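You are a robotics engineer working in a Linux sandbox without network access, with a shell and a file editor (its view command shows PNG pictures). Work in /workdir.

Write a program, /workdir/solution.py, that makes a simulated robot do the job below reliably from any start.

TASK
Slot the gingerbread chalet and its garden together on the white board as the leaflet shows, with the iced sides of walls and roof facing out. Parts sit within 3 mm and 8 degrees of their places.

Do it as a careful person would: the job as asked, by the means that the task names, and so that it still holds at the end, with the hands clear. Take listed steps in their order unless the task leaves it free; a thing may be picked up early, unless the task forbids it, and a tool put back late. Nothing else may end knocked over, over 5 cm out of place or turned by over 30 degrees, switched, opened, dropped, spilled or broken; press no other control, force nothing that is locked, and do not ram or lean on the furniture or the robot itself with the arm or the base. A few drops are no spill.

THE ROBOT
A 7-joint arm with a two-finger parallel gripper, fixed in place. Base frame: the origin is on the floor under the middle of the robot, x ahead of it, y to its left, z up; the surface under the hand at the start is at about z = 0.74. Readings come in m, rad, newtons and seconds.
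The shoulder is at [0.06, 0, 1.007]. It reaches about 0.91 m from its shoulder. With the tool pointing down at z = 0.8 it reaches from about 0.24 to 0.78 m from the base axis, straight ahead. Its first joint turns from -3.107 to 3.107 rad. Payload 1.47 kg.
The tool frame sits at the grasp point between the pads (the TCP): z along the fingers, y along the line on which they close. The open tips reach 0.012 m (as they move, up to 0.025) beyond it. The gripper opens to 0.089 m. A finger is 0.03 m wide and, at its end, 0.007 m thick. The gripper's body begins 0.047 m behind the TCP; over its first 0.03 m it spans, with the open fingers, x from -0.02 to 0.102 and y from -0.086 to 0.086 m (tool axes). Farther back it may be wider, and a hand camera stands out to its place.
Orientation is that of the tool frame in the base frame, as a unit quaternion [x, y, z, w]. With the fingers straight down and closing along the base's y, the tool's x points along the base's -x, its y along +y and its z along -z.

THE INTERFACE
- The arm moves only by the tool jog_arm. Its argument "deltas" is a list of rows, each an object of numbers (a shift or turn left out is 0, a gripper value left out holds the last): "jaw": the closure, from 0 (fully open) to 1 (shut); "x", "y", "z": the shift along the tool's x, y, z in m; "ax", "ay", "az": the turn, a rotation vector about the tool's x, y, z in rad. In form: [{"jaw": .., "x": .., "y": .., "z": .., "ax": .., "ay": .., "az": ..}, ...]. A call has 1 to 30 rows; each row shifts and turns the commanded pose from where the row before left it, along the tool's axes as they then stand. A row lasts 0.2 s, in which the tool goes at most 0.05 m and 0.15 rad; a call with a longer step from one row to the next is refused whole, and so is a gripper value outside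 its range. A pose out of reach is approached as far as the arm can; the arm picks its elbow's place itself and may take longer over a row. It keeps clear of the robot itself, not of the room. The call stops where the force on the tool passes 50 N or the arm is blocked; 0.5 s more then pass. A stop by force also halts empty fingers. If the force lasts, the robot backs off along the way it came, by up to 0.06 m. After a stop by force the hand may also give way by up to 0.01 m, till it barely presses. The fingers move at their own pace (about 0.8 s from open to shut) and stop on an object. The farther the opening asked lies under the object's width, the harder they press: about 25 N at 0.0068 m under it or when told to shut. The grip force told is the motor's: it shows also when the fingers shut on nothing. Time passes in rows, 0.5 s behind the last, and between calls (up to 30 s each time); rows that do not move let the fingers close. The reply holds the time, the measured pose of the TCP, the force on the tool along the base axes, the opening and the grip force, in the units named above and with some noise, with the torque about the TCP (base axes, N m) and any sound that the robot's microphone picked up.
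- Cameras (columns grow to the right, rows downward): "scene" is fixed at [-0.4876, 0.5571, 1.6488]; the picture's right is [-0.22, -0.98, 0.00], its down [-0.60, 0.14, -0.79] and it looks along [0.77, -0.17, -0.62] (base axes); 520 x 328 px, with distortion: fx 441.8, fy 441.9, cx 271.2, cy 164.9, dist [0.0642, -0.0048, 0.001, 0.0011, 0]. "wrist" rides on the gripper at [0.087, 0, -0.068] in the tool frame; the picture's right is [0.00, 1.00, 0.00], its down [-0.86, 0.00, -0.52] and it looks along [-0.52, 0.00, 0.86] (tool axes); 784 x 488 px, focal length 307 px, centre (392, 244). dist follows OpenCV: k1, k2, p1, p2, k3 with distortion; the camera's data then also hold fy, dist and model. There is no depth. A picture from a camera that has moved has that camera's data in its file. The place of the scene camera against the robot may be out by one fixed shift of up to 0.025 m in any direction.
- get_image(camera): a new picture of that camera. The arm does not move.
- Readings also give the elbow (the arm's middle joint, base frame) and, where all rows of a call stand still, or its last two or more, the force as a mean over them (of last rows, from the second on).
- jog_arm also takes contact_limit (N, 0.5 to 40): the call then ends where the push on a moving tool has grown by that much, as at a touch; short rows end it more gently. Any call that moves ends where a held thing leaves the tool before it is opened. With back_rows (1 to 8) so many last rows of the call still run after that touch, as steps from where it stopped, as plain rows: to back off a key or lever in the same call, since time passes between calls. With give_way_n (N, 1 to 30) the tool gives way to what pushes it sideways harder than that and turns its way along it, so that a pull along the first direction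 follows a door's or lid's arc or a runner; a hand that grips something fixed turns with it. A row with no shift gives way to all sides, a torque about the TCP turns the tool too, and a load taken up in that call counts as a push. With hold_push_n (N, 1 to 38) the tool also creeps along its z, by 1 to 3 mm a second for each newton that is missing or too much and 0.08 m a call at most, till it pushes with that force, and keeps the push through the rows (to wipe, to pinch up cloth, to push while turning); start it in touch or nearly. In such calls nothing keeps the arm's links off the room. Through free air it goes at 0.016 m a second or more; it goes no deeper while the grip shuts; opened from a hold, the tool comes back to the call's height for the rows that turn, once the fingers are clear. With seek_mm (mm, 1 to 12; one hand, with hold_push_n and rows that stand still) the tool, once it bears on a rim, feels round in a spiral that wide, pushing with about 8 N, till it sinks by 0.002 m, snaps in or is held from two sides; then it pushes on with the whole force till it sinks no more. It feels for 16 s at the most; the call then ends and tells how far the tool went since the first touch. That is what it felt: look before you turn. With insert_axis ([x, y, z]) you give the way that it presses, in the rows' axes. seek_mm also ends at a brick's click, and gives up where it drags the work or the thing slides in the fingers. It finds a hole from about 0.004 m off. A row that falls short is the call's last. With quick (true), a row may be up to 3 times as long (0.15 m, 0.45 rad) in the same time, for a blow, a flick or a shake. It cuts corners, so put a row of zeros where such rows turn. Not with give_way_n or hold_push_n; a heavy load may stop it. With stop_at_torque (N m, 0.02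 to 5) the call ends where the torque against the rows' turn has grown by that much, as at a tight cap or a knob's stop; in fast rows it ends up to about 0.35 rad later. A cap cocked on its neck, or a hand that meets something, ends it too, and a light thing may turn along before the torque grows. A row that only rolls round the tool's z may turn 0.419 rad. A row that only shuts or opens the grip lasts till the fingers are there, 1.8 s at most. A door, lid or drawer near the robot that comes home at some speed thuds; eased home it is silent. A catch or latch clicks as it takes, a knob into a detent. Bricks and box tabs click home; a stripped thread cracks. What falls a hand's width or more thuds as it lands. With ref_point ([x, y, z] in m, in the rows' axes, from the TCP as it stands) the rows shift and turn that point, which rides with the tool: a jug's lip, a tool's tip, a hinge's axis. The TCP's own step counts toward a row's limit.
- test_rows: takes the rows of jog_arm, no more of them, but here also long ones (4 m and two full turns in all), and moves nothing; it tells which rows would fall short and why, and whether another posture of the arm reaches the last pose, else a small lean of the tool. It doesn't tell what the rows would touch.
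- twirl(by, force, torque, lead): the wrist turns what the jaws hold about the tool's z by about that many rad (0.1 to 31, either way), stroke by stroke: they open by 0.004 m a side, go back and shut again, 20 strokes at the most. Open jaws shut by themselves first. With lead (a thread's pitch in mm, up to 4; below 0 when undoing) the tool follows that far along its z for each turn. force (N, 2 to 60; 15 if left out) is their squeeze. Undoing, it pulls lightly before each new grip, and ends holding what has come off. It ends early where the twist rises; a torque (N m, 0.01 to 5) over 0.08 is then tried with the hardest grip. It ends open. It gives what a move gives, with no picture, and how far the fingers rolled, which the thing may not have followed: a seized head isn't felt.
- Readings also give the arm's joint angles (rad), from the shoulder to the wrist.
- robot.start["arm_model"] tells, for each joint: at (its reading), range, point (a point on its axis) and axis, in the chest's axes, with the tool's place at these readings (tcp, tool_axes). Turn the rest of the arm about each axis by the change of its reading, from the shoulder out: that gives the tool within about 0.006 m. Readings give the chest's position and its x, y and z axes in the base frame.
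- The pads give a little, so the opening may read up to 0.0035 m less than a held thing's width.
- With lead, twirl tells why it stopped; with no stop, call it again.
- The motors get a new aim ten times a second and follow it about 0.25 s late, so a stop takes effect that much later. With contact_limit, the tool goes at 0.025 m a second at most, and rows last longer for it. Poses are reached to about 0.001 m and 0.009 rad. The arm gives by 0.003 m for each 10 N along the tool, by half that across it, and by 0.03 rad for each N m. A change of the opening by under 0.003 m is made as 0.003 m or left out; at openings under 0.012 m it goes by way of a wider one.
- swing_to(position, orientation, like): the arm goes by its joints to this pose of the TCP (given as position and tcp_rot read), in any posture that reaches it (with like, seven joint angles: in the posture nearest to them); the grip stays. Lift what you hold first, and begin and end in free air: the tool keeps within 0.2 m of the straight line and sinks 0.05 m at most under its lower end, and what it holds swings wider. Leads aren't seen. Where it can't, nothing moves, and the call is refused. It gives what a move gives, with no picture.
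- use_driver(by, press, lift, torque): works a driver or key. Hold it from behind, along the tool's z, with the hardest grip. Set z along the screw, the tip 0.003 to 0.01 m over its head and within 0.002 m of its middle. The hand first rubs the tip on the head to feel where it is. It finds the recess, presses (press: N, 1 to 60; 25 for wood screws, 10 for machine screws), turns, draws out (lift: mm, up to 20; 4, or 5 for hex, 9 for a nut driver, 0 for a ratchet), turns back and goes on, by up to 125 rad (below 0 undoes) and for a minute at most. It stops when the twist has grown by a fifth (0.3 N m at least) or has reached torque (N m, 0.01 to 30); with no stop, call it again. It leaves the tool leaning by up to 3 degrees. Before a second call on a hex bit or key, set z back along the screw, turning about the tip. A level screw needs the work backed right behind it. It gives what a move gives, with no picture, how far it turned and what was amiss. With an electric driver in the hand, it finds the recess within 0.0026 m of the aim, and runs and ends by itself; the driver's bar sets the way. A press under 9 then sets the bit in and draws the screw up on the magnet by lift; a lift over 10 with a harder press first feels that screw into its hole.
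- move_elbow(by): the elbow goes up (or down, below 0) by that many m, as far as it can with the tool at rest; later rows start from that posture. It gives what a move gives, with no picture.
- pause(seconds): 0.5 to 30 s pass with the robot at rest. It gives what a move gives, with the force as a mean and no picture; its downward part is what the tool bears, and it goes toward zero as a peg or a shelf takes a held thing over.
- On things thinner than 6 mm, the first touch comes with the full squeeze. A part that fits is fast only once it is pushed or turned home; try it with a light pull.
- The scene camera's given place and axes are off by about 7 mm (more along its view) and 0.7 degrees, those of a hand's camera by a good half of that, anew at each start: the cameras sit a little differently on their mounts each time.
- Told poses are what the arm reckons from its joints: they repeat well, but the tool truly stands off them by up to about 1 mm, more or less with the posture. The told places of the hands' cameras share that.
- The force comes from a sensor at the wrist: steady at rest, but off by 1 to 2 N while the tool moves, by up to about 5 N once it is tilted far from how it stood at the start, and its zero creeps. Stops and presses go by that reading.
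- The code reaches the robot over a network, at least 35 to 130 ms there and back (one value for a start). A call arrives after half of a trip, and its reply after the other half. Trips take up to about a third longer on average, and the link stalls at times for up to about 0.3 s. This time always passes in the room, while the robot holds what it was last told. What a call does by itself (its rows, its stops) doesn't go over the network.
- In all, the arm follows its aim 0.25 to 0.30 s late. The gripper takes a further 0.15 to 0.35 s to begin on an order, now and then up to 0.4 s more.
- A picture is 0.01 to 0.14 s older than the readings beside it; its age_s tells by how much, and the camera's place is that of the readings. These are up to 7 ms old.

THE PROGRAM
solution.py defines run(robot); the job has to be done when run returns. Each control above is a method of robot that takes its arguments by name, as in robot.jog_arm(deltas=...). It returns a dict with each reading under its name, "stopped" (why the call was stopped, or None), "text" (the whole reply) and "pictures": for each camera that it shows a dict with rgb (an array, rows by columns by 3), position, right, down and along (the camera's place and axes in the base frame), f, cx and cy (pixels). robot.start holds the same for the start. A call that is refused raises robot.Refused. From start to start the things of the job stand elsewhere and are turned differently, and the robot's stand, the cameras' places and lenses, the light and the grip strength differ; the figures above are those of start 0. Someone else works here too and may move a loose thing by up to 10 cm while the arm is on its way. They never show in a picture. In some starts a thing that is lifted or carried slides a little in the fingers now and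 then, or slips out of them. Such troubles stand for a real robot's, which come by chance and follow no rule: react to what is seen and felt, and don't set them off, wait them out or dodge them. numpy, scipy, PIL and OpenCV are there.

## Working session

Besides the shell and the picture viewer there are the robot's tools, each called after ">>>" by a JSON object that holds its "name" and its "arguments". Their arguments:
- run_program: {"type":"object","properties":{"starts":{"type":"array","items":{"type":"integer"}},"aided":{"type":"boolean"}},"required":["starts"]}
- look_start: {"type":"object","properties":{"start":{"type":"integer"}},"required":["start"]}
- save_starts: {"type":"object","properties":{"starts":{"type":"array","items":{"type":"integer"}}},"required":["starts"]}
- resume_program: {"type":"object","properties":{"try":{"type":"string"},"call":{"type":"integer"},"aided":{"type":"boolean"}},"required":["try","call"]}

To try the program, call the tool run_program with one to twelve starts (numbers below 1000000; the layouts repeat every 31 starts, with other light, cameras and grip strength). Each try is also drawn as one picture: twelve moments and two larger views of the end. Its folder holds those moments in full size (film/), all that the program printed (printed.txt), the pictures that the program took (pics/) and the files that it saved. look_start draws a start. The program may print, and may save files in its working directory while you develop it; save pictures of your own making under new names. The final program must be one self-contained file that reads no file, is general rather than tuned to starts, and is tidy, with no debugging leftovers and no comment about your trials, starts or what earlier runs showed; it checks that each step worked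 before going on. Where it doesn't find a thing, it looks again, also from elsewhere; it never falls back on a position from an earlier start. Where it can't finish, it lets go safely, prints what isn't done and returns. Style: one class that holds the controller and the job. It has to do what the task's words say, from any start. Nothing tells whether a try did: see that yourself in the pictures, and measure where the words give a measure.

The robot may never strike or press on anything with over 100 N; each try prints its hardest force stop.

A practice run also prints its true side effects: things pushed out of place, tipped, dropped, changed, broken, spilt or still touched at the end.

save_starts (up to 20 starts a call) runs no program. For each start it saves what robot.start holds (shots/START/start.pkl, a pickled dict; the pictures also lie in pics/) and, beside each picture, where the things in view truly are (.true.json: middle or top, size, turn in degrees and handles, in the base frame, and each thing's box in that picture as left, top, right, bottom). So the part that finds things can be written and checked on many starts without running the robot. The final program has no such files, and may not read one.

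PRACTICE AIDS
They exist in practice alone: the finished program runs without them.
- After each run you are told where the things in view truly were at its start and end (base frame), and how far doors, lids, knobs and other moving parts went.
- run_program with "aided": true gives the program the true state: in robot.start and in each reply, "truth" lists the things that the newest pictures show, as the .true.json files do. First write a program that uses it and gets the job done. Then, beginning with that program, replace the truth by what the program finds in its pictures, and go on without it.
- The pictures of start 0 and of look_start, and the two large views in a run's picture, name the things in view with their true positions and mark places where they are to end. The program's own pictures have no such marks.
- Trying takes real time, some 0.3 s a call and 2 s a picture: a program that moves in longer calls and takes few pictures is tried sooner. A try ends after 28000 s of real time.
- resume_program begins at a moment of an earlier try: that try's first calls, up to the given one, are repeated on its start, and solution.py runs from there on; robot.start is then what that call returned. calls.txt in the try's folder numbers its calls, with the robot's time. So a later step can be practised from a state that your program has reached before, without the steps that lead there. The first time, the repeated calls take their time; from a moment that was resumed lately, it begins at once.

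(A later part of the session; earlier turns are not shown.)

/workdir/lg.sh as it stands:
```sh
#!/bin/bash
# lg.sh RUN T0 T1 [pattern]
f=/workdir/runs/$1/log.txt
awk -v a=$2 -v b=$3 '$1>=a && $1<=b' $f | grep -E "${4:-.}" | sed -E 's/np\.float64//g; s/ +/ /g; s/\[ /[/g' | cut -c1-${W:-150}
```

```bash
cd /workdir; W=200 ./lg.sh 038_start206 1000 3300 'PLAN|STOPOVER|TROUBLE|confirm|DOWN|DRAG|TURN' | head -120; echo; W=200 ./lg.sh 038_start211 1000 3300 'PLAN|STOPOVER|TROUBLE|confirm|DOWN|DRAG|TURN' | head -80
```

```text
1000.1 DOWN beam [0. 0.] -1.46 short 0.0
1003.1 PLAN chimney 0.0 0.0 [-0. 0. 0.04 -2.22 -2.22 -0. ] board
1059.1 DOWN chimney [0. 0.] -0.56 short 0.0
1062.3 PLAN red_fir 0.0 0.0 [0. 0. 0.05 0. 3.14 0. ] board
1109.3 DOWN red_fir [0. 0.] 1.25 short 0.0
1112.5 PLAN red_fir 0.0 0.0 [0. 0. 0.05 3.14 -0. 0. ] board
1163.6 DOWN red_fir [0. 0.] 0.47 short 0.0
1166.8 PLAN white_fir 2.05 14.0 [-0. 0. 0.08 3.14 -0. 0. ] board
1189.8 TROUBLE the white_fir slipped out of the fingers
1206.5 confirm white_fir 1.42 [0.29 0.56 0.76] [0.04 0.87 -0.49] err [0.2 -0.4 -0.2] tilt 120 yaw -40.0 None
1206.5 TURNOVER None
1206.5 STOPOVER ((9.570754350320094), 0.0, (0.05000000000000007), array([0., 0., 1.]), array([0.49144262, 0.21239152, 0.77462585]))
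1304.9 TROUBLE the white_fir is not where it was
1324.2 confirm white_fir 1.31 [0.29 0.56 0.76] [0.1 0.91 -0.41] err [0.1 0.9 0.9] tilt 115 yaw -33.0 None
1324.2 TURNOVER None
1324.2 STOPOVER ((9.561358129148584), (0.1544716534427981), (0.05), array([0., 0., 1.]), array([0.48707838, 0.21283375, 0.76997584]))
1442.4 confirm white_fir 1.34 [0.5 0.19 0.74] [0.09 1. 0. ] err [-0.7 0.6 0.3] tilt 90 yaw 15.0 None
1442.4 TURNOVER None
1442.4 STOPOVER ((10.000000000000025), 0.0, (0.06400000000000042), array([0., 0., 1.]), array([0.48644658, 0.21556805, 0.74546405]))
1543.1 confirm white_fir 1.3 [0.49 0.19 0.74] [0.09 1. -0.01] err [-0.8 0.4 0.5] tilt 90 yaw 22.0 None
1543.1 TURNOVER None
1543.1 STOPOVER ((9.57433538092918), 0.0, (0.05033183355023807), array([0., 0., 1.]), array([0.50752339, 0.15527676, 0.74542561]))
1667.4 confirm white_fir 1.35 [0.49 0.19 0.74] [-0.08 1. 0. ] err [-0.1 -0.2 0.2] tilt 90 yaw -157.0 None
1667.4 TURNOVER None
1667.4 STOPOVER ((10.000000000000139), 0.0, (0.06400000000000222), array([0., 0., 1.]), array([0.50846643, 0.1556928 , 0.74527111]))
1773.6 confirm white_fir 1.35 [0.49 0.18 0.74] [-0.09 1. 0.01] err [0.5 -0.3 0.3] tilt 90 yaw -155.0 None
1773.6 TURNOVER None
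1773.6 STOPOVER ((10.000000000000295), 0.0, (0.06400000000000473), array([0., 0., 1.]), array([0.5090467 , 0.15596813, 0.74539856]))
1884.9 confirm white_fir 1.35 [0.49 0.19 0.74] [-0.09 1. 0.01] err [-0. -0.7 0.2] tilt 90 yaw -154.0 None
1884.9 TURNOVER None
1884.9 STOPOVER ((10.000000000000599), 0.0, (0.06400000000000958), array([0., 0., 1.]), array([0.50961947, 0.15625458, 0.74561233]))
1987.9 confirm white_fir 1.36 [0.5 0.18 0.74] [-0.09 1. 0.01] err [-0. -0.8 0.2] tilt 90 yaw -153.0 None
1987.9 TURNOVER None
1987.9 STOPOVER ((10.000000000001211), 0.0, (0.06400000000001937), array([0., 0., 1.]), array([0.51016149, 0.15654054, 0.74549394]))
2100.8 confirm white_fir 1.34 [0.5 0.19 0.74] [-0.1 0.99 0.01] err [0.7 -0.6 0.3] tilt 90 yaw -152.0 None
2100.8 TURNOVER None
2100.8 STOPOVER ((10.000000000002444), 0.0, (0.06400000000003911), array([0., 0., 1.]), array([0.51075668, 0.15686603, 0.74582525]))
2200.1 confirm white_fir 1.35 [0.5 0.18 0.74] [-0.1 1. 0.01] err [0.5 -1.1 0.2] tilt 90 yaw -151.0 None
2200.1 TURNOVER None
2200.1 STOPOVER ((10.0000000000049), 0.0, (0.0640000000000784), array([0., 0., 1.]), array([0.51114405, 0.1570877 , 0.74563287]))
2295.3 confirm white_fir 1.38 [0.5 0.18 0.74] [-0.1 1. 0. ] err [0.5 -0.2 0.2] tilt 90 yaw -151.0 None
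2295.3 TURNOVER None
2295.3 STOPOVER ((10.000000000009813), 0.0, (0.06400000000015701), array([0., 0., 1.]), array([0.51132835, 0.1571937 , 0.74572765]))
2395.1 confirm white_fir 1.34 [0.5 0.19 0.74] [-0.09 1. 0.01] err [0.2 -0.7 0.1] tilt 90 yaw -149.0 None
2395.1 TURNOVER None
2395.1 STOPOVER ((10.000000000019636), 0.0, (0.06400000000031418), array([0., 0., 1.]), array([0.51191376, 0.15754959, 0.74549185]))
2500.9 confirm white_fir 1.34 [0.5 0.18 0.74] [-0.08 1. 0.01] err [0.8 -0.7 0.6] tilt 90 yaw -149.0 None
2500.9 TURNOVER None
2500.9 STOPOVER ((10.00000000003929), 0.0, (0.06400000000062862), array([0., 0., 1.]), array([0.51213215, 0.15768772, 0.74536831]))
2605.6 confirm white_fir 1.33 [0.5 0.18 0.74] [-0.08 1. 0.02] err [0.3 -1. 0.2] tilt 90 yaw -148.0 None
2605.6 TURNOVER None
2605.6 STOPOVER ((10.000000000078588), 0.0, (0.06400000000125741), array([0., 0., 1.]), array([0.51257915, 0.15797507, 0.74516228]))
2695.0 confirm white_fir 1.32 [0.5 0.18 0.74] [-0.08 1. 0.01] err [0.7 -0.5 0.8] tilt 90 yaw -147.0 None
2695.0 TURNOVER None
2695.0 STOPOVER ((10.000000000157206), 0.0, (0.0640000000025153), array([0., 0., 1.]), array([0.51301944, 0.15826793, 0.74537267]))
2794.2 confirm white_fir 1.32 [0.5 0.19 0.74] [-0.07 1. 0.01] err [0.7 -1.2 0. ] tilt 90 yaw -146.0 None
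2794.2 TURNOVER None
2794.2 STOPOVER ((10.000000000314422), 0.0, (0.06400000000503074), array([0., 0., 1.]), array([0.5134227 , 0.15854297, 0.74510573]))
2893.9 confirm white_fir 1.33 [0.5 0.19 0.74] [-0.08 1. 0.01] err [0.2 -0.6 0.3] tilt 90 yaw -145.0 None
2893.9 TURNOVER None
2893.9 STOPOVER ((10.000000000628862), 0.0, (0.06400000001006179), array([0., 0., 1.]), array([0.51386634, 0.15886142, 0.7453605 ]))
3003.7 confirm white_fir 1.33 [0.5 0.18 0.74] [-0.07 1. 0.01] err [-0. -0.4 -0. ] tilt 90 yaw -144.0 None
3003.7 TURNOVER None
3003.7 STOPOVER ((10.000000001257737), 0.0, (0.06400000002012379), array([0., 0., 1.]), array([0.51420737, 0.15911057, 0.74492966]))
3109.0 confirm white_fir 1.32 [0.5 0.19 0.74] [-0.08 1. 0.02] err [0.5 -0.6 0.3] tilt 90 yaw -144.0 None
3109.0 TURNOVER None
3109.0 STOPOVER ((10.000000002515494), 0.0, (0.0640000000402479), array([0., 0., 1.]), array([0.51455777, 0.15937937, 0.74517646]))
3205.7 confirm white_fir 1.34 [0.5 0.18 0.74] [-0.08 1. 0.01] err [0.8 -0.3 -0. ] tilt 90 yaw -143.0 None

1064.0 DOWN chimney [0. 0.] 0.69 short 0.0
1081.1 confirm chimney 1.04 [0.14 0.6 0.77] [0. -0. 1.] err [-0.4 -0.2 0.1] tilt 0 yaw 137.0 wall_rack
1081.1 PLAN chimney 0.0 0.0 [-0. 0. 0.04 3.14 -0. -0. ] board
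1128.4 DOWN chimney [0. 0.] 2.16 short 0.0
1156.2 TROUBLE the chimney is not where it was
1180.2 confirm chimney 1.03 [0.15 0.45 0.75] [-1. -0. 0.07] err [0.2 -0.7 -1.1] tilt 86 yaw -122.0 None
1208.1 confirm chimney 0.96 [0.15 0.45 0.75] [-1. 0. 0.07] err [1.2 -0.4 0.1] tilt 86 yaw -122.0 None
1244.6 confirm chimney 1.02 [0.15 0.45 0.75] [-1. 0. 0.07] err [0.9 -0.7 -0.3] tilt 86 yaw -122.0 None
1244.6 TURNOVER None
1244.6 STOPOVER ((1.7547658440495466), 0.0, (0.03954258580214187), array([0., 0., 1.]), array([0.46801983, 0.18694835, 0.74901893]))
1337.6 confirm chimney 1.03 [0.46 0.19 0.75] [-1. -0. 0.07] err [-0.5 -0.4 0.2] tilt 86 yaw 133.0 None
1337.6 PLAN chimney 7.91 0.0 [0.01 -0. 0.04 0. -2.62 0. ] wall_rack
1422.7 DOWN chimney [0. 0.] -3.01 short 0.0
1439.9 confirm chimney 1.04 [0.14 0.59 0.77] [0. -0. 1.] err [0.3 -0.7 -0.2] tilt 0 yaw 136.0 wall_rack
1439.9 PLAN chimney 0.0 0.0 [0. 0. 0.04 -3.14 0. 0. ] board
1523.6 DOWN chimney [0. 0.] -2.58 short 0.0
1527.3 PLAN red_fir 0.0 0.0 [-0. -0. 0.05 0. 3.14 0. ] board
1592.8 DOWN red_fir [0. 0.] 1.04 short 0.0
1595.9 PLAN red_fir 1.33 0.0 [0.02 0. 0.05 -3.09 0. 0.55] board
1656.0 DOWN red_fir [0. 0.] 0.82 short 0.0
1659.5 PLAN white_fir 2.05 14.0 [0. 0. 0.08 -3.14 0. 0. ] board
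1761.4 DOWN white_fir [0. 0.] 12.76 short 14.0
1764.7 PLAN white_fir 2.36 14.0 [0. -0. 0.08 0. 3.14 0. ] board
1783.6 TROUBLE the white_fir slipped out of the fingers
1803.0 confirm white_fir 1.23 [0.38 0.62 0.78] [0. -0. 1.] err [0.1 -1.5 -0.4] tilt 0 yaw -49.0 fir_rack
1803.0 PLAN white_fir 2.35 14.0 [-0. 0. 0.08 0. 3.14 0. ] board
1918.7 DOWN white_fir [0. 0.] 11.44 short 14.0
1921.9 PLAN toadstool 0.81 0.0 [-0. 0. 0.04 -2.4 -1.84 0.21] board
1932.8 TROUBLE the toadstool is not where it was
1952.7 confirm toadstool 1.13 [0.45 0.44 0.75] [-0.96 -0.01 0.29] err [0.2 -0.9 0.8] tilt 73 yaw 140.0 None
1974.5 confirm toadstool 1.22 [0.45 0.44 0.75] [-0.96 0. 0.29] err [0.1 -1. 0.4] tilt 73 yaw 140.0 None
1974.5 TURNOVER None
1974.5 STOPOVER ((0.16684538194251897), 0.0, (0.02537236667641211), array([0., 0., 1.]), array([0.46755736, 0.18602268, 0.74734501]))
1986.2 TROUBLE the toadstool is not where it was
2006.7 confirm toadstool 1.23 [0.45 0.44 0.75] [-0.96 0. 0.29] err [-0.1 -1. 0.2] tilt 73 yaw 140.0 None
2006.7 TURNOVER None
2006.7 STOPOVER ((0.1672261593187915), 0.0, (0.025372218578418718), array([0., 0., 1.]), array([0.46755656, 0.1860193 , 0.74735789]))
2022.3 TROUBLE the toadstool is not where it was
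2042.7 confirm toadstool 1.23 [0.45 0.44 0.75] [-0.96 0. 0.29] err [-0. -1. 0.1] tilt 73 yaw 140.0 None
2042.7 TURNOVER None
2042.7 STOPOVER ((0.17459375388210763), 0.0, (0.02536438201433077), array([0., 0., 1.]), array([0.4675168 , 0.18597962, 0.74735341]))
2056.4 TROUBLE the toadstool is not where it was
2076.6 confirm toadstool 1.23 [0.45 0.44 0.75] [-0.96 0. 0.29] err [-0. -1. 0.2] tilt 73 yaw 140.0 None
2076.6 TURNOVER None
2076.6 STOPOVER ((0.17786762019374294), 0.0, (0.025360975837366434), array([0., 0., 1.]), array([0.46750106, 0.18596265, 0.74735836]))
2090.3 TROUBLE the toadstool is not where it was
2110.3 confirm toadstool 1.23 [0.45 0.44 0.75] [-0.96 0. 0.29] err [-0.1 -1. -0.2] tilt 73 yaw 140.0 None
2110.3 TURNOVER None
2110.3 STOPOVER ((0.16033345793182635), 0.0, (0.02537916120585744), array([0., 0., 1.]), array([0.46759634, 0.18606292, 0.74734476]))
2124.1 TROUBLE the toadstool is not where it was
2144.1 confirm toadstool 1.24 [0.45 0.44 0.75] [-0.96 0. 0.29] err [0.1 -1. 0.4] tilt 73 yaw 140.0 None
2144.1 TURNOVER None
2144.1 STOPOVER ((0.17207947783455363), 0.0, (0.025366976067539307), array([0., 0., 1.]), array([0.46752966, 0.18599289, 0.74735226]))
```

```bash
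cd /workdir; cat src/07_kit.py
```

```text
def handling(carrier, width, pinch, height, depths, spins, entry, guided, slides=(0,), short=0.0):
    """How a part is gripped and fitted, from millimetres.

    The fingers close to pinch under its width, reach one of the depths below the given height and may
    slide along it.  It looks the same in so many spins.  It meets its carrier at entry above its seat,
    stands by itself from guided above it on, and may be let go short of it if the fingers have no room."""
    return Record(carrier=carrier, width=width * MM, pinch=pinch * MM, point=UP * height * MM,
                  depths=np.array(depths) * MM, spins=spins, entry=entry * MM, guided=guided * MM,
                  slides=np.array(slides) * MM, short=short * MM)


HANDLING = dict(wall=handling("board", 8, 0.8, 52, (22, 13), 2, 9, 4.5),
                gable=handling("wall", 8, 0.8, 92, (33, 27), 2, 52, 20),
                plank=handling("gable", 30.7, 2.0, 8, (6.5,), 2, 9, 4.5, (0, -8, 8, -16, 16), 7),
                beam=handling("gable", 18, 1.9, 13, (6,), 2, 9, 4.5, (0, -8, 8, -16, 16), 3),
                chimney=handling("beam", 21, 1.6, 27, (14, 9), 4, 9, 4.5, (0, -8, 8)),
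                red_fir=handling("board", 6, 1.3, 64, (35, 28), 2, 9, 4.5),
                white_fir=handling("red_fir", 6, 1.3, 64, (13,), 2, 64, 25, short=16),
                toadstool=handling("board", 26, 1.8, 21.5, (11,), 24, 9, 4.5, (0, -8, 8)))
SMALL = dict(chimney=np.radians(86), toadstool=np.radians(73))
ICED, LONG, FIRS = ("wall", "gable"), ("plank", "beam"), ("red_fir", "white_fir")
FIR_RESTS = [(PI / 2, 0, 0), (0, 0, 0), (0, np.radians(105.6), 0)]
RESTS = {"plank": [(0, 0, 0)], "beam": [(0, 0, 0)], "white_fir": FIR_RESTS, "red_fir": FIR_RESTS + [(0, 0.464, 0)],
         **{kind: [(0, 0, 0), (0, tilt, 0), (PI, 0, 0)] for kind, tilt in SMALL.items()}}
LEANS = np.radians([0, 15, -15, 29, -29, 48, -48, 4, -4, 8, -8, 21, -21, 38, -38])
CELL, BRANCHES, ROOF = 2 * MM, 39 * MM, 50 * MM
TURNING = np.radians(55)
DOTS = np.array([(-21, 0, 5), (21, 0, 5)]) * MM
PAD_CORNER = np.array([-13, 0, 23.2]) * MM
KIT = ["wall_rack", "fir_rack", "plank", "plank", "plank", "plank", "beam", "chimney", "toadstool"]
LEAST_MERIT = dict(board=0.27, wall_rack=0.33, fir_rack=0.33, wall=0.2, gable=0.2, plank=0.2, beam=0.4, chimney=0.3,
                   red_fir=0.3, white_fir=0.3, toadstool=0.3)
LEAST_SUPPORT = dict(board=0.58, wall_rack=0.6, fir_rack=0.82)


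def seat(x, y, z, yaw=0.0, slope=0.0):
    return pose(np.array([x, y, z]) * MM, rot(0, slope, 0) @ rot(0, 0, yaw))


STEPS = [("side walls", "wall", [seat(s * WALL_X, HOUSE_Y, 0, s * PI / 2) for s in (-1, 1)]),
         ("gables", "gable", [seat(0, HOUSE_Y - GABLE_Y, 0), seat(0, HOUSE_Y + GABLE_Y, 0, PI)]),
         *[(f"{row} roof planks", "plank", [seat(s * x, HOUSE_Y, z, PI / 2, s * PITCH) for s in (-1, 1)])
           for row, (x, z) in zip(("lower", "upper"), PEGS)],
         ("ridge beam", "beam", [seat(0, HOUSE_Y, RIDGE_Z, PI / 2)]),
         ("chimney", "chimney", [seat(0, HOUSE_Y, RIDGE_Z + 13)]),
         ("red-dotted fir halves", "red_fir", [seat(s * 97, -62, 0) for s in (-1, 1)]),
         ("white-dotted fir halves", "white_fir", [seat(s * 97, -62, 0, PI / 2) for s in (-1, 1)]),
         ("toadstool", "toadstool", [seat(36, -72, 0)])]
PARKING = [seat(0, y, 0) for y in (-67.5, 22.5, 67.5)]
NUDGES = np.array([(0, 0), (1, 0), (-1, 0), (0, 0.9), (0, -0.9), (2, 0), (-2, 0)]) * MM


def middle(thing):
    return apply(thing.pose, thing.shape.middle)


def cloud(things):
    return np.vstack([apply(t.pose, t.shape.points) for t in things] + [np.zeros((0, 3))])


def same(one, other):
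    """Whether two sightings are of one thing."""
    return one.kind == other.kind and norm(middle(one) - middle(other)) < 7 * MM


def lifted(M, height):
    """The pose moved along its own z."""
    return M @ pose(UP * height)


def spins(kind):
    count = HANDLING[kind].spins
    return [rot(0, 0, 2 * PI * k / count) for k in range(count)]


def new_group(kind):
    """A thing with all that it holds at the outset; the thing itself comes last."""
    root = thing_of(kind, np.eye(4))
    return [thing_of(part, seat(*at), root, seat(*at)) for part, *at in RACKS.get(kind, [])] + [root]


def layouts(group):
    """The ways in which a group may be met on the table, each a list of things in a level frame."""
    root = group[-1]
    return [moved(group, resting(root.kind, rot(turn)).pose @ inv(root.pose))
            for turn in RESTS.get(root.kind, [(0, 0, 0)])[:2]]


def beyond(outline, point):
    """How far a point lies outside an outline, seen from above; below zero inside it."""
    return -cv2.pointPolygonTest(outline, (float(point[0]), float(point[1])), True)


def outline_gap(thing, points):
    """How near the points come to the thing, seen from above."""
    outline = cv2.convexHull(cloud([thing])[:, :2].astype(np.float32))
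    near = points[norm(level(points - middle(thing))) < thing.shape.radius + 0.05][::3]
    return min((beyond(outline, point) for point in near), default=0.05)


def slot_darkness(board, view):
    """How much darker than their surroundings the board's slots look at this pose."""
    slots = np.array([(s * x, y + dy, -1) for s in (-1, 1) for x, y, reach in ((WALL_X, HOUSE_Y, 18), (97, -62, 0))
                      for dy in (-reach, 0, reach)]) * MM
    shade = [np.log(pixels(view.smooth, project(view, apply(board, slots + offset))[0], 1) + 5)
             for offset in ([0, 0, 0], [0.016, 0.008, 0])]
    return np.mean(shade[1] - shade[0])


def icing_on(part, side, views, others):
    """On how many samples a face of a wall, gable or plank is seen, and whether it is piped with icing."""
    u, v = (w.ravel() for w in np.meshgrid(np.arange(-30, 30.1, 1.5), np.arange(-13.5, 13.6, 1.3)))
    if part.kind == "plank":
        points, normal, contrast = np.c_[u, v, np.full(u.size, 8.3)], UP, 2.5
    else:
        points, normal, contrast = np.c_[u, np.full(u.size, side * 4.3), 30 + 1.15 * v], np.array([0, side, 0]), 1.8
    points, best = apply(part.pose, points * MM), (0, False)
    for view in views:
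        facing = unit(view.camera[:3, 3] - points) @ part.pose[:3, :3] @ normal > 0.25
        shown = facing & in_sight(view, points, [part] + others)
        if shown.sum() > best[0]:
            blue = pixels(view.smooth, project(view, points[shown])[0], 2) + 8
            best = (int(shown.sum()), np.percentile(blue, 93) > contrast * np.percentile(blue, 25))
            icing_on.last = np.percentile(blue, 93) / np.percentile(blue, 25)  #DEV
    return best


def iced_side(part, views, others):
    """The side of a wall's or gable's y on which its icing is, or 0 if the views don't tell."""
    (count, iced), side = max((icing_on(part, side, views, others), side) for side in (-1, 1))
    return 0 if count < 680 else side if iced else -side


def upward(part):
    """The way in which a part is lifted: square to the face of a plank or beam, else straight up."""
    return part.pose[:3, 2] if part.kind in LONG else UP


def branch_grips(fir):
    """The ways to take a lying fir by the tips of its middle branches; best are those that can stand it up."""
    for spin, side, slant in itertools.product(spins(fir.kind), (-1, 1), np.radians([30, 38, 46, 54, 62, 75, 90])):
        R = rot(-slant, 0, 0) @ downward(-side * PI / 2)
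        corner = np.array([0, -2.3, np.interp(slant, np.radians([30, 62, 75, 90]), [21, 25.5, 29, 46])]) * MM
        M = fir.pose @ pose(R=spin) @ pose(corner - R @ [-side * 15.2 * MM, 0, tip_length(BRANCHES)], R)
        if M[2, 2] < -0.45:
            yield 1 + 6 * (slant - 0.8) ** 2 if slant < 1.2 else 8, M, BRANCHES


def face_grips(fir):
    """The ways to take a fir that stands, on its foot or on its side; best are those that can stand it upright."""
    width = HANDLING[fir.kind].width
    for spin, pitch, bite in itertools.product(spins(fir.kind), np.radians(np.arange(-150, 151, 10)), (2, -5)):
        R = fir.pose[:3, :3] @ spin @ downward(0) @ rot(0, pitch, 0)
        if abs(R[2, 1]) < 0.25 and R[2, 2] < -0.5:
            M = pose(apply(fir.pose, UP * 28 * MM) + (bite * MM - tip_length(width)) * R[:, 2], R)
            yield 3 * (1 + R[2, 2]) + (bite < 0) + (pitch ** 2 if abs(pitch) < 1.1 else 8), M, width


def outline_grips(fir):
    """The ways to lift a lying fir by the ends of its foot or else by its foot and its top, askew if need be."""
    points, foot = cloud([fir]), -9 * (fir.kind == "red_fir")
    pairs = np.array([[(-25, 0, 2), (25, 0, 2)], [(6, 0, foot), (6, 0, 64)], [(-6, 0, foot), (-6, 0, 64)]]) * MM
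    pitches = np.radians([0, 15, -15, 30, -30, 45, -45, 55, -55])
    for ends, side, share, pitch in itertools.product(apply(fir.pose, pairs), (-1, 1), (1, 0.5, 0), pitches):
        line = side * unit(ends[1] - ends[0])
        askew = abs(line[2]) * (1 - share)
        if abs(line[2]) < 0.6 and (share == 1 or askew > 0.05):
            y = unit(line * [1, 1, share])
            down = unit(y[2] * y - UP)
            R, across, centre = np.c_[np.cross(y, down), y, down] @ rot(0, pitch, 0), points @ y, ends.mean(0)
            width = np.ptp(across)
            corner = centre + (across.min() + width / 2 - centre @ y) * y + (np.ptp(ends @ down) / 2 + 2.3 * MM) * down
            M = pose(corner - R @ [-15.2 * MM * np.sign(pitch), 0, tip_length(width)], R)
            yield 6 + width / 0.016 + 2 * pitch ** 2 + 5 * askew, M, width


def grips(part):
    """The ways to take a part so that it can be fitted, each as cost, tool pose and width.

    From overhead the camera would not see the toadstool's peg."""
    way = HANDLING[part.kind]
    point, tip = apply(part.pose, way.point), tip_length(way.width)
    for spin, pitch in itertools.product(spins(part.kind), np.radians(np.arange(-70, 71, 10))):
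        R = part.pose[:3, :3] @ spin @ downward(0) @ rot(0, pitch, 0)
        x, y, z = upward(part) @ R
        if abs(y) > 0.2 or R[2, 2] > -0.45 or (abs(pitch) > 0.4 and part.kind not in SMALL):
            continue
        for (rank, depth), slide in itertools.product(enumerate(way.depths), way.slides):
            bite = (depth - slide * x - 15.5 * MM * abs(x)) / -z
            if bite > 4 * MM or (bite > 0 and part.kind not in SMALL):
                cost = 3 * pitch ** 2 + 2 * abs(pitch) + 3 * (1 + z) + 10 * y ** 2
                cost += 0.3 * rank + abs(slide) / 0.025 + 8 * (part.kind == "toadstool" and pitch > 0.1)
                yield cost, pose(point + (bite - tip) * R[:, 2] - slide * R[:, 0], R), way.width


def long_grips(part):
    """The ways to lift a plank or beam, square to one of its faces or else with a hand that is more upright."""
    size, depth = np.ptp(part.shape.points, axis=0), HANDLING[part.kind].depths[0]
    pitches = np.radians([0, 25, -25, 40, -40, 55, -55])
    for roll, spin, pitch in itertools.product((0, 1, -1), spins(part.kind), pitches):
        width, height = size[1:][::-1 if roll else 1]
        face = part.pose @ pose(part.shape.middle, rot(roll * PI / 2, 0, 0) @ spin) @ pose(UP * (height / 2 - depth))
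        R = downward(0) @ rot(0, pitch, 0)
        steepness = -face[2, :3] @ R[:, 2]
        if steepness > (max(face[2, 2] + 0.05, 0.7) if pitch or roll and face[2, 2] < 0.7 else 0.45):
            corner = R @ [-15.5 * MM * np.sign(pitch), 0, tip_length(width)]
            for slide, rise in itertools.product(np.arange(-48, 49, 12) * MM, (0, 2)):
                cost = (slide / 0.025) ** 2 + 2 * rise + 3 * abs(pitch) + 4 * abs(roll) + 6 * (1 - steepness)
                yield cost, face @ pose([slide, 0, rise * MM] - corner, R), width


def rough_grips(part):
    """The ways to lift a loose part at all, each as cost, tool pose and width."""
    points = cloud([part])
    if part.kind in FIRS:
        yield from itertools.chain(face_grips(part), branch_grips(part), outline_grips(part))
    elif part.kind in LONG:
        yield from long_grips(part)
    if part.kind not in SMALL:
        return
    lying = abs(part.pose[2, 2]) < 0.7
    pitches = np.radians([0, 15, -15, 25, 40, 55])
    for heading, pitch, (rise, slide) in itertools.product(np.arange(36) * PI / 18, pitches,
                                                           ((0, 0), (4, 0), (2, -7), (2, 7))):
        R = downward(heading) @ rot(0, pitch, 0)
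        across = (points - middle(part)) @ R[:, 1]
        width = np.ptp(across)
        tips = middle(part) + (across.min() + width / 2) * R[:, 1] + 0.011 * R[:, 2] + slide * MM * R[:, 0]
        tips[2] = max(tips[2], points[:, 2].min() + (1.8 + 15.5 * abs(R[2, 0])) * MM) + rise * MM
        askew = (R[:, 1] @ part.pose[:3, 2 if lying else 0]) ** 2
        cost = 2 * pitch ** 2 + rise / 4 + abs(slide) / 7 + 1.5 * askew * lying + 12 * askew * (1 - askew)
        yield cost, pose(tips - tip_length(width) * R[:, 2], R), width


def laying(take):
    """The pose over a free spot in which a part is let go, and the one in which it then stays.

    A fir is stood up if the grip allows, or else falls flat; so does a plank or beam that is tipped off its edge."""
    kind, R = take.part.kind, take.part.pose[:3, :3]
    if kind in LONG and abs(take.grip[2, 1]) > 0.5:
        return shifted(resting(kind, rot(-0.8 * take.grip[2, 1], 0, 0)).pose, UP * 4 * MM), resting(kind).pose
    if kind in LONG or (kind in FIRS and take.width <= BRANCHES and take.grip[2, 2] < -0.45):
        R = np.eye(3)
    elif kind in FIRS:
        axis, slope = np.copysign(1, R[2, 1]) * unit(np.cross(R[:, 1], UP)), np.arccos(min(abs(R[2, 1]), 1.0))
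        return [resting(kind, rot(axis * turn) @ R).pose for turn in (max(0.0, slope - 1.1), slope)]
    elif R[2, 2] < -0.5:
        R = rot(R @ take.grip[1, :3]) @ R
    return resting(kind, R).pose, resting(kind, R).pose


def steep(take):
    """Whether a small part would be seen so much from the side that its distance is hard to tell."""
    return take.part.kind in SMALL and take.grip[2, 2] > -0.9


def turning_grips(plank):
    """The ways to take a plank, leaning far over and with a corner of the pads, so that it can be turned over."""
    for spin in spins("plank"):
        R = spin @ downward(PI) @ rot(0, TURNING, 0)
        yield 0.0, plank.pose @ pose(spin @ [-0.025, 0, 0.0046] - R @ PAD_CORNER, R), HANDLING["plank"].width


def turning_path(spot):
    """Tool poses that stand such a plank on its far end, past upright, and let it pivot in the pads until it lies."""
    slopes, pitches = np.linspace(PI - 2 * TURNING, 0.2, 6), np.linspace(-TURNING, -0.43, 6)
    return [spot @ pose(np.array([0.09 * np.cos(slope) - 0.065, 0, 0.09 * np.sin(slope) + 0.004]) - R @ PAD_CORNER, R)
            for slope, pitch in zip(slopes, pitches) for R in [downward(PI) @ rot(0, pitch, 0)]]


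def squared(grip, kind):
    """A part's pose in the hand once the pads have lined it up."""
    normal = max((grip[:3, :3] @ spin[:, 1] for spin in spins(kind)), key=lambda n: n[1])
    if normal[1] < 0.97:
        return grip
    R = rot(np.cross(normal, [0, 1, 0])) @ grip[:3, :3]
    point = HANDLING[kind].point
    return pose(apply(grip, point) * [1, 0, 1] - R @ point, R)
```

```bash
cd /workdir; cat src/20_look.py
```

```text
    # ------------------------------------------------------------------ seeing

    @staticmethod
    def told_camera(picture):
        u, _, v = np.linalg.svd(np.c_[picture["right"], picture["down"], picture["along"]])
        return pose(picture["position"], u @ v)

    def look(self):
        reply = self.robot.get_image(camera="wrist")
        self.truth = reply.get('truth')  #DEV
        picture = reply["pictures"]["wrist"]
        self.note_tool(self.told_camera(picture) @ inv(self.mount))
        view = make_view(picture, self.tool @ self.mount @ self.mount_error, self.tool, self.opening)
        if self.white is None:
            self.white = white_of(view)
        self.shots = getattr(self, 'shots', 0) + 1  #DEV
        __import__('pickle').dump(dict(rgb=view.rgb, f=view.f, cx=view.centre[0], cy=view.centre[1], camera=view.camera, tool=self.tool, opening=self.opening, white=self.white, truth=self.truth, things=[(t.kind, t.pose, t is self.held, t.base and t.base.kind) for t in self.things]), open(f'view{self.shots:03d}.pkl', 'wb'))  #DEV
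        self.log('view', self.shots)  #DEV
        return read_colours(view, self.white)

    def look_at(self, point, distance, turn, tilt):
        """A view of the point from that far; tilt 0 keeps the tool upright, more tilt looks further outward."""
        while True:
            R = downward(azimuth(point) + turn) @ rot(0, tilt, 0)
            goal = within_reach(pose(point - distance * R @ self.mount[:3, 2] - R @ self.mount[:3, 3], R))
            if tilt < 0.15 or cramp(goal) < 0.3:
                break
            tilt -= 0.1
        self.mind_posture()
        self.travel(goal, roughly=True)
        return self.look()

    def close_views(self, point):
        """Views of a place from all four sides, as far as the arm gets there."""
        return [self.look_at(point, 0.27, turn, tilt)
                for turn, tilt in ((PI / 2, 0.05), (PI, 0.0), (PI, 1.0), (1.5 * PI, 0.05))]

    def group(self, thing):
        """The thing with all that is slotted together with it; the rack or board comes last."""
        root = thing.base or thing
        return [t for t in self.things if t.base is root] + [root]

    def lost_house(self):
        """The board and what is built on it, as long as they are missing."""
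        return next((group for group in self.missing if group[-1] is self.board), [])

    def wanted(self):
        """The missing groups; no part is looked for while the house is missing."""
        return [self.lost_house()] if self.lost_house() else list(self.missing)

    def shift(self, things, change):
        for thing in things:
            thing.pose = change @ thing.pose

    def board_sightings(self):
        """Rough places of the board, from the fixed camera and then from a sweep of the wrist camera."""
        for az in (None, -1.0, -0.3, 0.4, 1.1, 1.8):
            if az is None:
                picture = self.robot.get_image(camera="scene")["pictures"]["scene"]
                view = make_view(picture, self.told_camera(picture))
            else:
                view = self.look_at(polar(az, 0.45, self.table), 0.45, PI, 0.45)
            for score, frame in detect([resting("board")], [read_colours(view, white_of(view))],
                                       polar(0, 0, self.table), 0.75, [], 4, 0.01)[:2]:
                if score > LEAST_MERIT["board"]:
                    yield np.r_[frame[:2, 3], self.table]

    def find_board(self):
        """Looks at the board from above and tells its front from its back by the slots."""
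        layout = [resting("board")]
        for place in self.board_sightings():
            for distance, turn in ((0.30, PI), (0.36, PI / 2)):
                self.white = None
                view = self.look_at(place, distance, turn, 0.2)
                for score, frame in detect(layout, [view], place, 0.15, [], 3, 0.01)[:1]:
                    ways = [frame @ layout[0].pose @ pose(R=rot(0, 0, yaw)) for yaw in (0, PI)]
                    self.log('board', score, [round(slot_darkness(M, view), 2) for M in ways])  #DEV
                    if score > LEAST_MERIT["board"]:
                        self.board = thing_of("board", max(ways, key=lambda M: slot_darkness(M, view)))
                        self.things = [self.board]
                        return view
        raise Trouble("the board is not in sight")

    def calibrate(self, views):
        """Finds how the camera really sits on the hand from the views that show the board."""
        sightings = []
        for view in views:
            fit = fit_edges([self.board], self.board.pose, [view], [0.012] * 3 + [0.02] * 3,
                            [0.02, 0.014, 0.007, 0.003, MM])
            fit = fit_edges(moved([self.board], fit.change), fit.frame, [view], [0.02] * 3 + [0.05] * 3, [MM, MM])
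            fit.seen = inv(view.camera) @ fit.frame
            if fit.count > 120 and fit.support > 0.6:
                sightings.append((view.camera, fit))
        if len(sightings) < 4:
            raise Trouble("too few views show the board")
        error, board, misfit = hand_eye(sightings, self.board.pose)
        self.log('calibrated', untwist(error) * 1000, misfit)  #DEV
        if np.median(misfit) > 2.5:
            raise Trouble("the views of the board disagree")
        self.mount_error = self.mount_error @ error
        for view in views:
            view.camera = view.camera @ error
        self.board.pose = board
        self.table = board[2, 3] - 16.5 * MM

    def survey(self):
        """Calibrates the camera and finds all the parts."""
        views = [self.find_board()]
        centre = self.board.pose[:3, 3]
        az = azimuth(centre)
        for point, distance, turn, tilt in ((centre, 0.24, 1.5 * PI, 0.0),
                                            (polar(az - 0.4, 0.52, self.table), 0.38, 1.5 * PI, 0.45),
                                            (polar(az - 0.75, 0.50, self.table), 0.38, PI, 0.55),
                                            (centre, 0.24, PI / 2, 0.45),
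                                            (polar(az + 0.35, 0.52, self.table), 0.38, PI / 2, 0.45),
                                            (polar(az + 0.65, 0.48, self.table), 0.38, PI, 0.55),
                                            (polar(az - 0.1, 0.60, self.table), 0.38, PI, 0.7)):
            views.append(self.look_at(point, distance, turn, tilt))
        self.calibrate(views)
        self.missing = [new_group(kind) for kind in KIT]
        self.search(views, centre, 0.65, first=True)
        self.sweep()
        self.read_icing(self.things, views)
        self.surveyed = True
        for t in self.things: self.log(t.kind, middle(t), self.versus(t))  #DEV

    def candidates(self, group, views, centre, radius):
        """Where the views suggest that a missing group is: (merit, its things), the best first."""
        kind, found = group[-1].kind, []
        rise = 3 * MM if kind in SMALL else 0.0
        keep = 4 if len(group) > 1 else 14 if radius > 0.2 else 6
        for layout in layouts(group):
            for score, frame in detect(layout, views, np.r_[centre[:2], self.table + rise], radius, self.things,
                                       keep, 1.5 * MM + 1.5 * rise):
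                things = moved(layout, frame)
                if not any(t.kind == kind and norm(middle(t) - middle(things[-1])) < 0.028 for t in self.things):
                    found.append((score / LEAST_MERIT[kind], things))
        return sorted(found, key=lambda entry: -entry[0])

    def adopt(self, group, things):
        """Counts a missing group as found where these things were seen."""
        self.shift(group, things[-1].pose @ inv(group[-1].pose))
        self.things += group
        self.missing = without(self.missing, [group])

    def free_slots(self, kind):
        """The racks, each with its slots in which a part of this kind could be stood."""
        for rack in (t for t in self.things if t.kind == ("fir_rack" if kind in FIRS else "wall_rack")):
            slots = PARKING if kind in SMALL else [seat(*at) for part, *at in RACKS[rack.kind] if part == kind]
            yield rack, [s for s in slots if all(norm(t.seat[:3, 3] - s[:3, 3]) > 0.03 for t in self.group(rack)[:-1])]

    def find_part(self, part, views, place, radius):
        """How sure the views are of a missing part near a place, and the part there; it may have slid into a slot."""
        bases = [*self.free_slots(part.kind), (self.board, self.open_seats(part.kind))] if self.surveyed else []
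        slots = [(base, s @ pose([along * MM, 0, 0])) for base, seats in bases for s in seats
                 for along in (range(-20, 21, 4) if part.kind in SMALL and base is not self.board else [0])
                 if norm(level(apply(base.pose, s[:3, 3]) - place)) < radius + 0.03]
        score, things = detect_loose(part.kind, views, place, radius, self.things, [base.pose @ s for base, s in slots])
        part.base, part.seat = None, None
        if score > 1:
            part.face_down = part.kind == "plank" and not icing_on(things[0], 1, views, self.things)[1]
            self.log('  face down', part.face_down, getattr(icing_on, 'last', 0))  #DEV
            for base, s in slots:
                off = inv(base.pose @ s) @ things[0].pose
                if base is not self.board and norm(off[:3, 3]) < 3 * MM and off[2, 2] > 0.99:
                    part.base, part.seat = base, s @ off
                elif norm(off[:3, 3]) < 2.2 * MM and off[2, 2] > 0.997 and not part.face_down:
                    part.base, part.seat = base, s
        return score, things

    def confirm(self, group, place, radius):
        """Looks closely about a place, and again at what shows there off the middle; True if the group is found."""
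        root = group[-1]
        for last in (False, True):
            place = np.r_[place[:2], self.table]
            points = cloud(self.things + self.lost_house())
            top = points[norm(level(points - place)) < 0.05, 2].max(initial=self.table)
            views = self.close_views(place + UP * max(0.02, top - self.table - 0.04))
            if root.kind in HANDLING:
                score, things = self.find_part(root, views, place, radius)
            else:
                score, things = (self.candidates(group, views, place, radius) + [(0.0, None)])[0]
            self.log('  confirm', root.kind, score, things and middle(things[-1]), things and things[-1].pose[2, :3], things and self.versus(things[-1]), root.base and root.base.kind)  #DEV
            centred = last or score < 0.4 or norm(level(middle(things[-1]) - place)) < 0.04
            if score > 1 and (centred or root.kind not in SMALL):
                self.adopt(group, things)
                self.read_icing([root], views)
                return True
            if centred:
                return False
            place, radius = middle(things[-1]), 0.04

    def search(self, views, centre, radius, first=False):
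        """Searches the views for the missing things; all but clear first sightings of big things get a closer look."""
        for group in self.wanted():
            kind, tried = group[-1].kind, []
            for score, things in self.candidates(group, views, centre, radius):
                place = middle(things[-1])
                if score < 0.35 or len(tried) >= (3 if first else 1):
                    break
                if any(norm(place - other) < 0.04 for other in tried):
                    continue
                self.log('search', kind, score, place)  #DEV
                tried.append(place)
                if first and score > 1.25 and kind not in SMALL:
                    self.adopt(group, things)
                    break
                if self.confirm(group, place, 0.06):
                    break

    def sweep(self):
        """Looks over the whole table, piece by piece, and then all round the house, as long as something is missing."""
        az = azimuth(self.board.pose[:3, 3])
        for offset, (radius, tilt) in itertools.product((-0.4, 0.1, -0.9, 0.6, 1.1, -1.4), ((0.7, 0.9), (0.36, 0.3))):
            if self.missing:
                point = polar(np.clip(az + offset, -1.7, 1.7), radius, self.table)
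                self.search([self.look_at(point, 0.33, PI + side, tilt) for side in (-0.4, 0.4)], point, 0.3)
        for x, y in ((0, -0.07), (0.1, 0.025), (0, 0.12), (-0.1, 0.025)):
            for group in self.wanted():
                self.confirm(group, apply(self.board.pose, [x, y, 0]), 0.12)

    def read_icing(self, parts, views):
        """Turns each wall and gable in the rack, as it is known, so that its iced face is on its -y side."""
        unread = [t for t in parts if t.kind in ICED and t.base is not self.board]
        for aside in (None, 0.09, -0.09):
            if aside is not None and unread:
                rack = (unread[0].base or unread[0]).pose
                turn = (np.arctan2(rack[1, 1], rack[0, 1]) - azimuth(rack[:3, 3]) - PI / 2) % PI + PI / 2
                views = [self.look_at(apply(rack, [aside, 0, 0.02]), 0.3, turn, -0.15)]
            for part in list(unread):
                side = iced_side(part, views, without(self.things, [part]))
                self.log('icing', part.kind, side, [(icing_on(part, s, views, without(self.things, [part]))[0], round(float(getattr(icing_on, 'last', 0)), 1)) for s in (-1, 1)])  #DEV
                if side:
                    part.pose = part.pose @ pose(R=rot(0, 0, PI * (side > 0)))
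                    unread = without(unread, [part])

    def track(self, thing, views):
        """Refines where a thing is, with its group; False if the views don't show it near there."""
        group = self.group(thing)
        kind, others, frame = group[-1].kind, without(self.things, group), pose(middle(group[-1]))
        rise = 0.2 * MM if kind in SMALL else 0.7 * MM
        for reach, margin in ((5 * MM, 0.0), (14 * MM, 0.1)):
            fit = fit_edges(group, frame, views, [reach / 2, reach / 2, rise, 0.003, 0.003, 6 * reach],
                            [reach, reach / 2, 2 * MM, MM], others)
            if kind in LEAST_SUPPORT:
                there = fit.count > 60 and fit.support > LEAST_SUPPORT[kind] + margin
            else:
                shown = [discounting(view, others) for view in views]
                coloured = merit(moved(group, fit.change), shown, others, fit) > 0.4 * LEAST_MERIT[kind]
                there = fit.support > (0.6 if coloured else 0.8 if kind in FIRS else 1.0) + margin
            self.log('track', kind, untwist(inv(frame) @ fit.frame) * 1000, fit.count, fit.support, there)  #DEV
            if there:
                self.shift(group, fit.change)
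                return True
        return False

    def relocate(self, thing):
        """Counts a thing that is no longer where it was as missing and looks for it."""
        group = self.group(thing)
        self.things = without(self.things, group)
        group = next((lost for lost in self.missing if lost[-1] is group[-1]), group)
        self.missing = without(self.missing, [group]) + [group]
        if not self.confirm(group, middle(group[-1]), 0.15):
            self.sweep()
        if self.lost_house():
            raise Lost("board")

    def measure_grip(self, view, first):
        """Refines how the held part sits in the fingers, in which it may have slid or turned.

        A flat part shows only edge on, where a turn looks like a slide; it is taken to slide along its height."""
        part, others = self.held, without(self.things, [self.held])
        frame = self.tool @ pose(UP * (tip_length(self.opening) - 0.008))
        roll = 0.04 if part.kind == "toadstool" else 0.006
        pitch = 0.04 if part.kind in SMALL else 0.004 if part.kind in FIRS else 0.015
        if part.kind in ICED + FIRS:
            frame = frame @ pose(R=rot(0, np.arctan2(-self.tool[2, 0], -self.tool[2, 2]), 0))
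            starts = [(0, z * MM, 0) for z in range(-8, 21, 4)]
            loosely = [0.6 * MM, 0.7 * MM, 3 * MM, roll, pitch, 0.008], [2 * MM, MM, MM]
        else:
            starts = itertools.product((0, -0.005, 0.005), (0, -0.005, 0.005, 0.01), (0, -0.1, 0.1))
            loosely = [3 * MM, 0.7 * MM, 3 * MM, roll, 0.05, 0.008], [4 * MM, 2 * MM, MM, MM]

        def fit(x, z, turn, spread, widths):
            start = frame @ twist([x, 0, z, 0, turn, 0])
            model = thing_of(part.kind, start @ inv(frame) @ self.tool @ self.grip)
            found = fit_edges([model], start, [view], spread, widths, others)
            slide = np.abs(untwist(inv(frame) @ found.frame)) @ [20, 0, 10, 0, 0, 0]
            found.pose, found.score, found.slide = found.change @ model.pose, found.support + found.crosswise, slide
            return found

        best = fit(0, 0, 0, [0.6 * MM, 0.7 * MM, 0.4 * MM, roll, pitch, 0.008] if first
                   else [0.2 * MM, 0.3 * MM, MM, roll, pitch, 0.004], [2 * MM, MM, MM])
        self.log('grip', untwist(inv(frame) @ best.frame) * 1000, best.count, best.support, best.crosswise, best.swell * 1000)  #DEV
        if best.score < 1.55:
            slid = max((fit(*start, *loosely) for start in starts), key=lambda f: f.score - f.slide)
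            self.log('  slid?', untwist(inv(frame) @ slid.frame) * 1000, slid.support, slid.crosswise, slid.swell * 1000, slid.score - slid.slide > best.score + 0.2)  #DEV
            if slid.score - slid.slide > best.score + 0.2:
                best = slid
        part.pose, self.grip = best.pose, inv(self.tool) @ best.pose

    def measure_seat(self, view, kind, base, place):
        """Where a seat of the board or rack is, going by the parts that carry a part of this kind."""
        if not self.track(base, [view]):
            raise Astray(base)
        frame = base.pose @ place
        carriers = [t for t in self.things if t.base is base and t.kind == HANDLING[kind].carrier
                    and norm(t.pose[:3, 3] - frame[:3, 3]) < 0.11]
        if not carriers:
            return frame
        fit = fit_edges(carriers, frame, [view], [0.5 * MM] * 3 + [0.004] * 3, [1.5 * MM, MM],
                        without(self.things, carriers))
        self.log('anchor', untwist(inv(frame) @ fit.frame) * 1000, fit.count, fit.support)  #DEV
        return fit.frame

    def sits(self, part, frame, views, support, allowance):
        """Whether the views show a part down in its seat at this frame."""
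        way, others = HANDLING[part.kind], without(self.things, [part])
        starts = [lifted(frame, height) for height in np.arange(0, max(way.guided, way.short) + 5 * MM, 3 * MM)]
        fits = [fit_edges([thing_of(part.kind, M)], M, views, [MM, MM, 2 * MM, 0.03, 0.03, 0.015],
                          [3 * MM, 2 * MM, MM], others) for M in starts]
        fit = max(fits, key=lambda f: f.support - 10 * abs((inv(frame) @ f.frame)[2, 3]))
        self.log('  misfit', part.kind, untwist(inv(frame) @ fit.frame) * 1000, fit.count, [round(float(f.support), 2) for f in fits], self.versus(thing_of(part.kind, frame)))  #DEV
        off = untwist(inv(frame) @ fit.frame)
        return fit.support > support and off[2] < allowance and norm(off[3:5]) < allowance / 0.045
```

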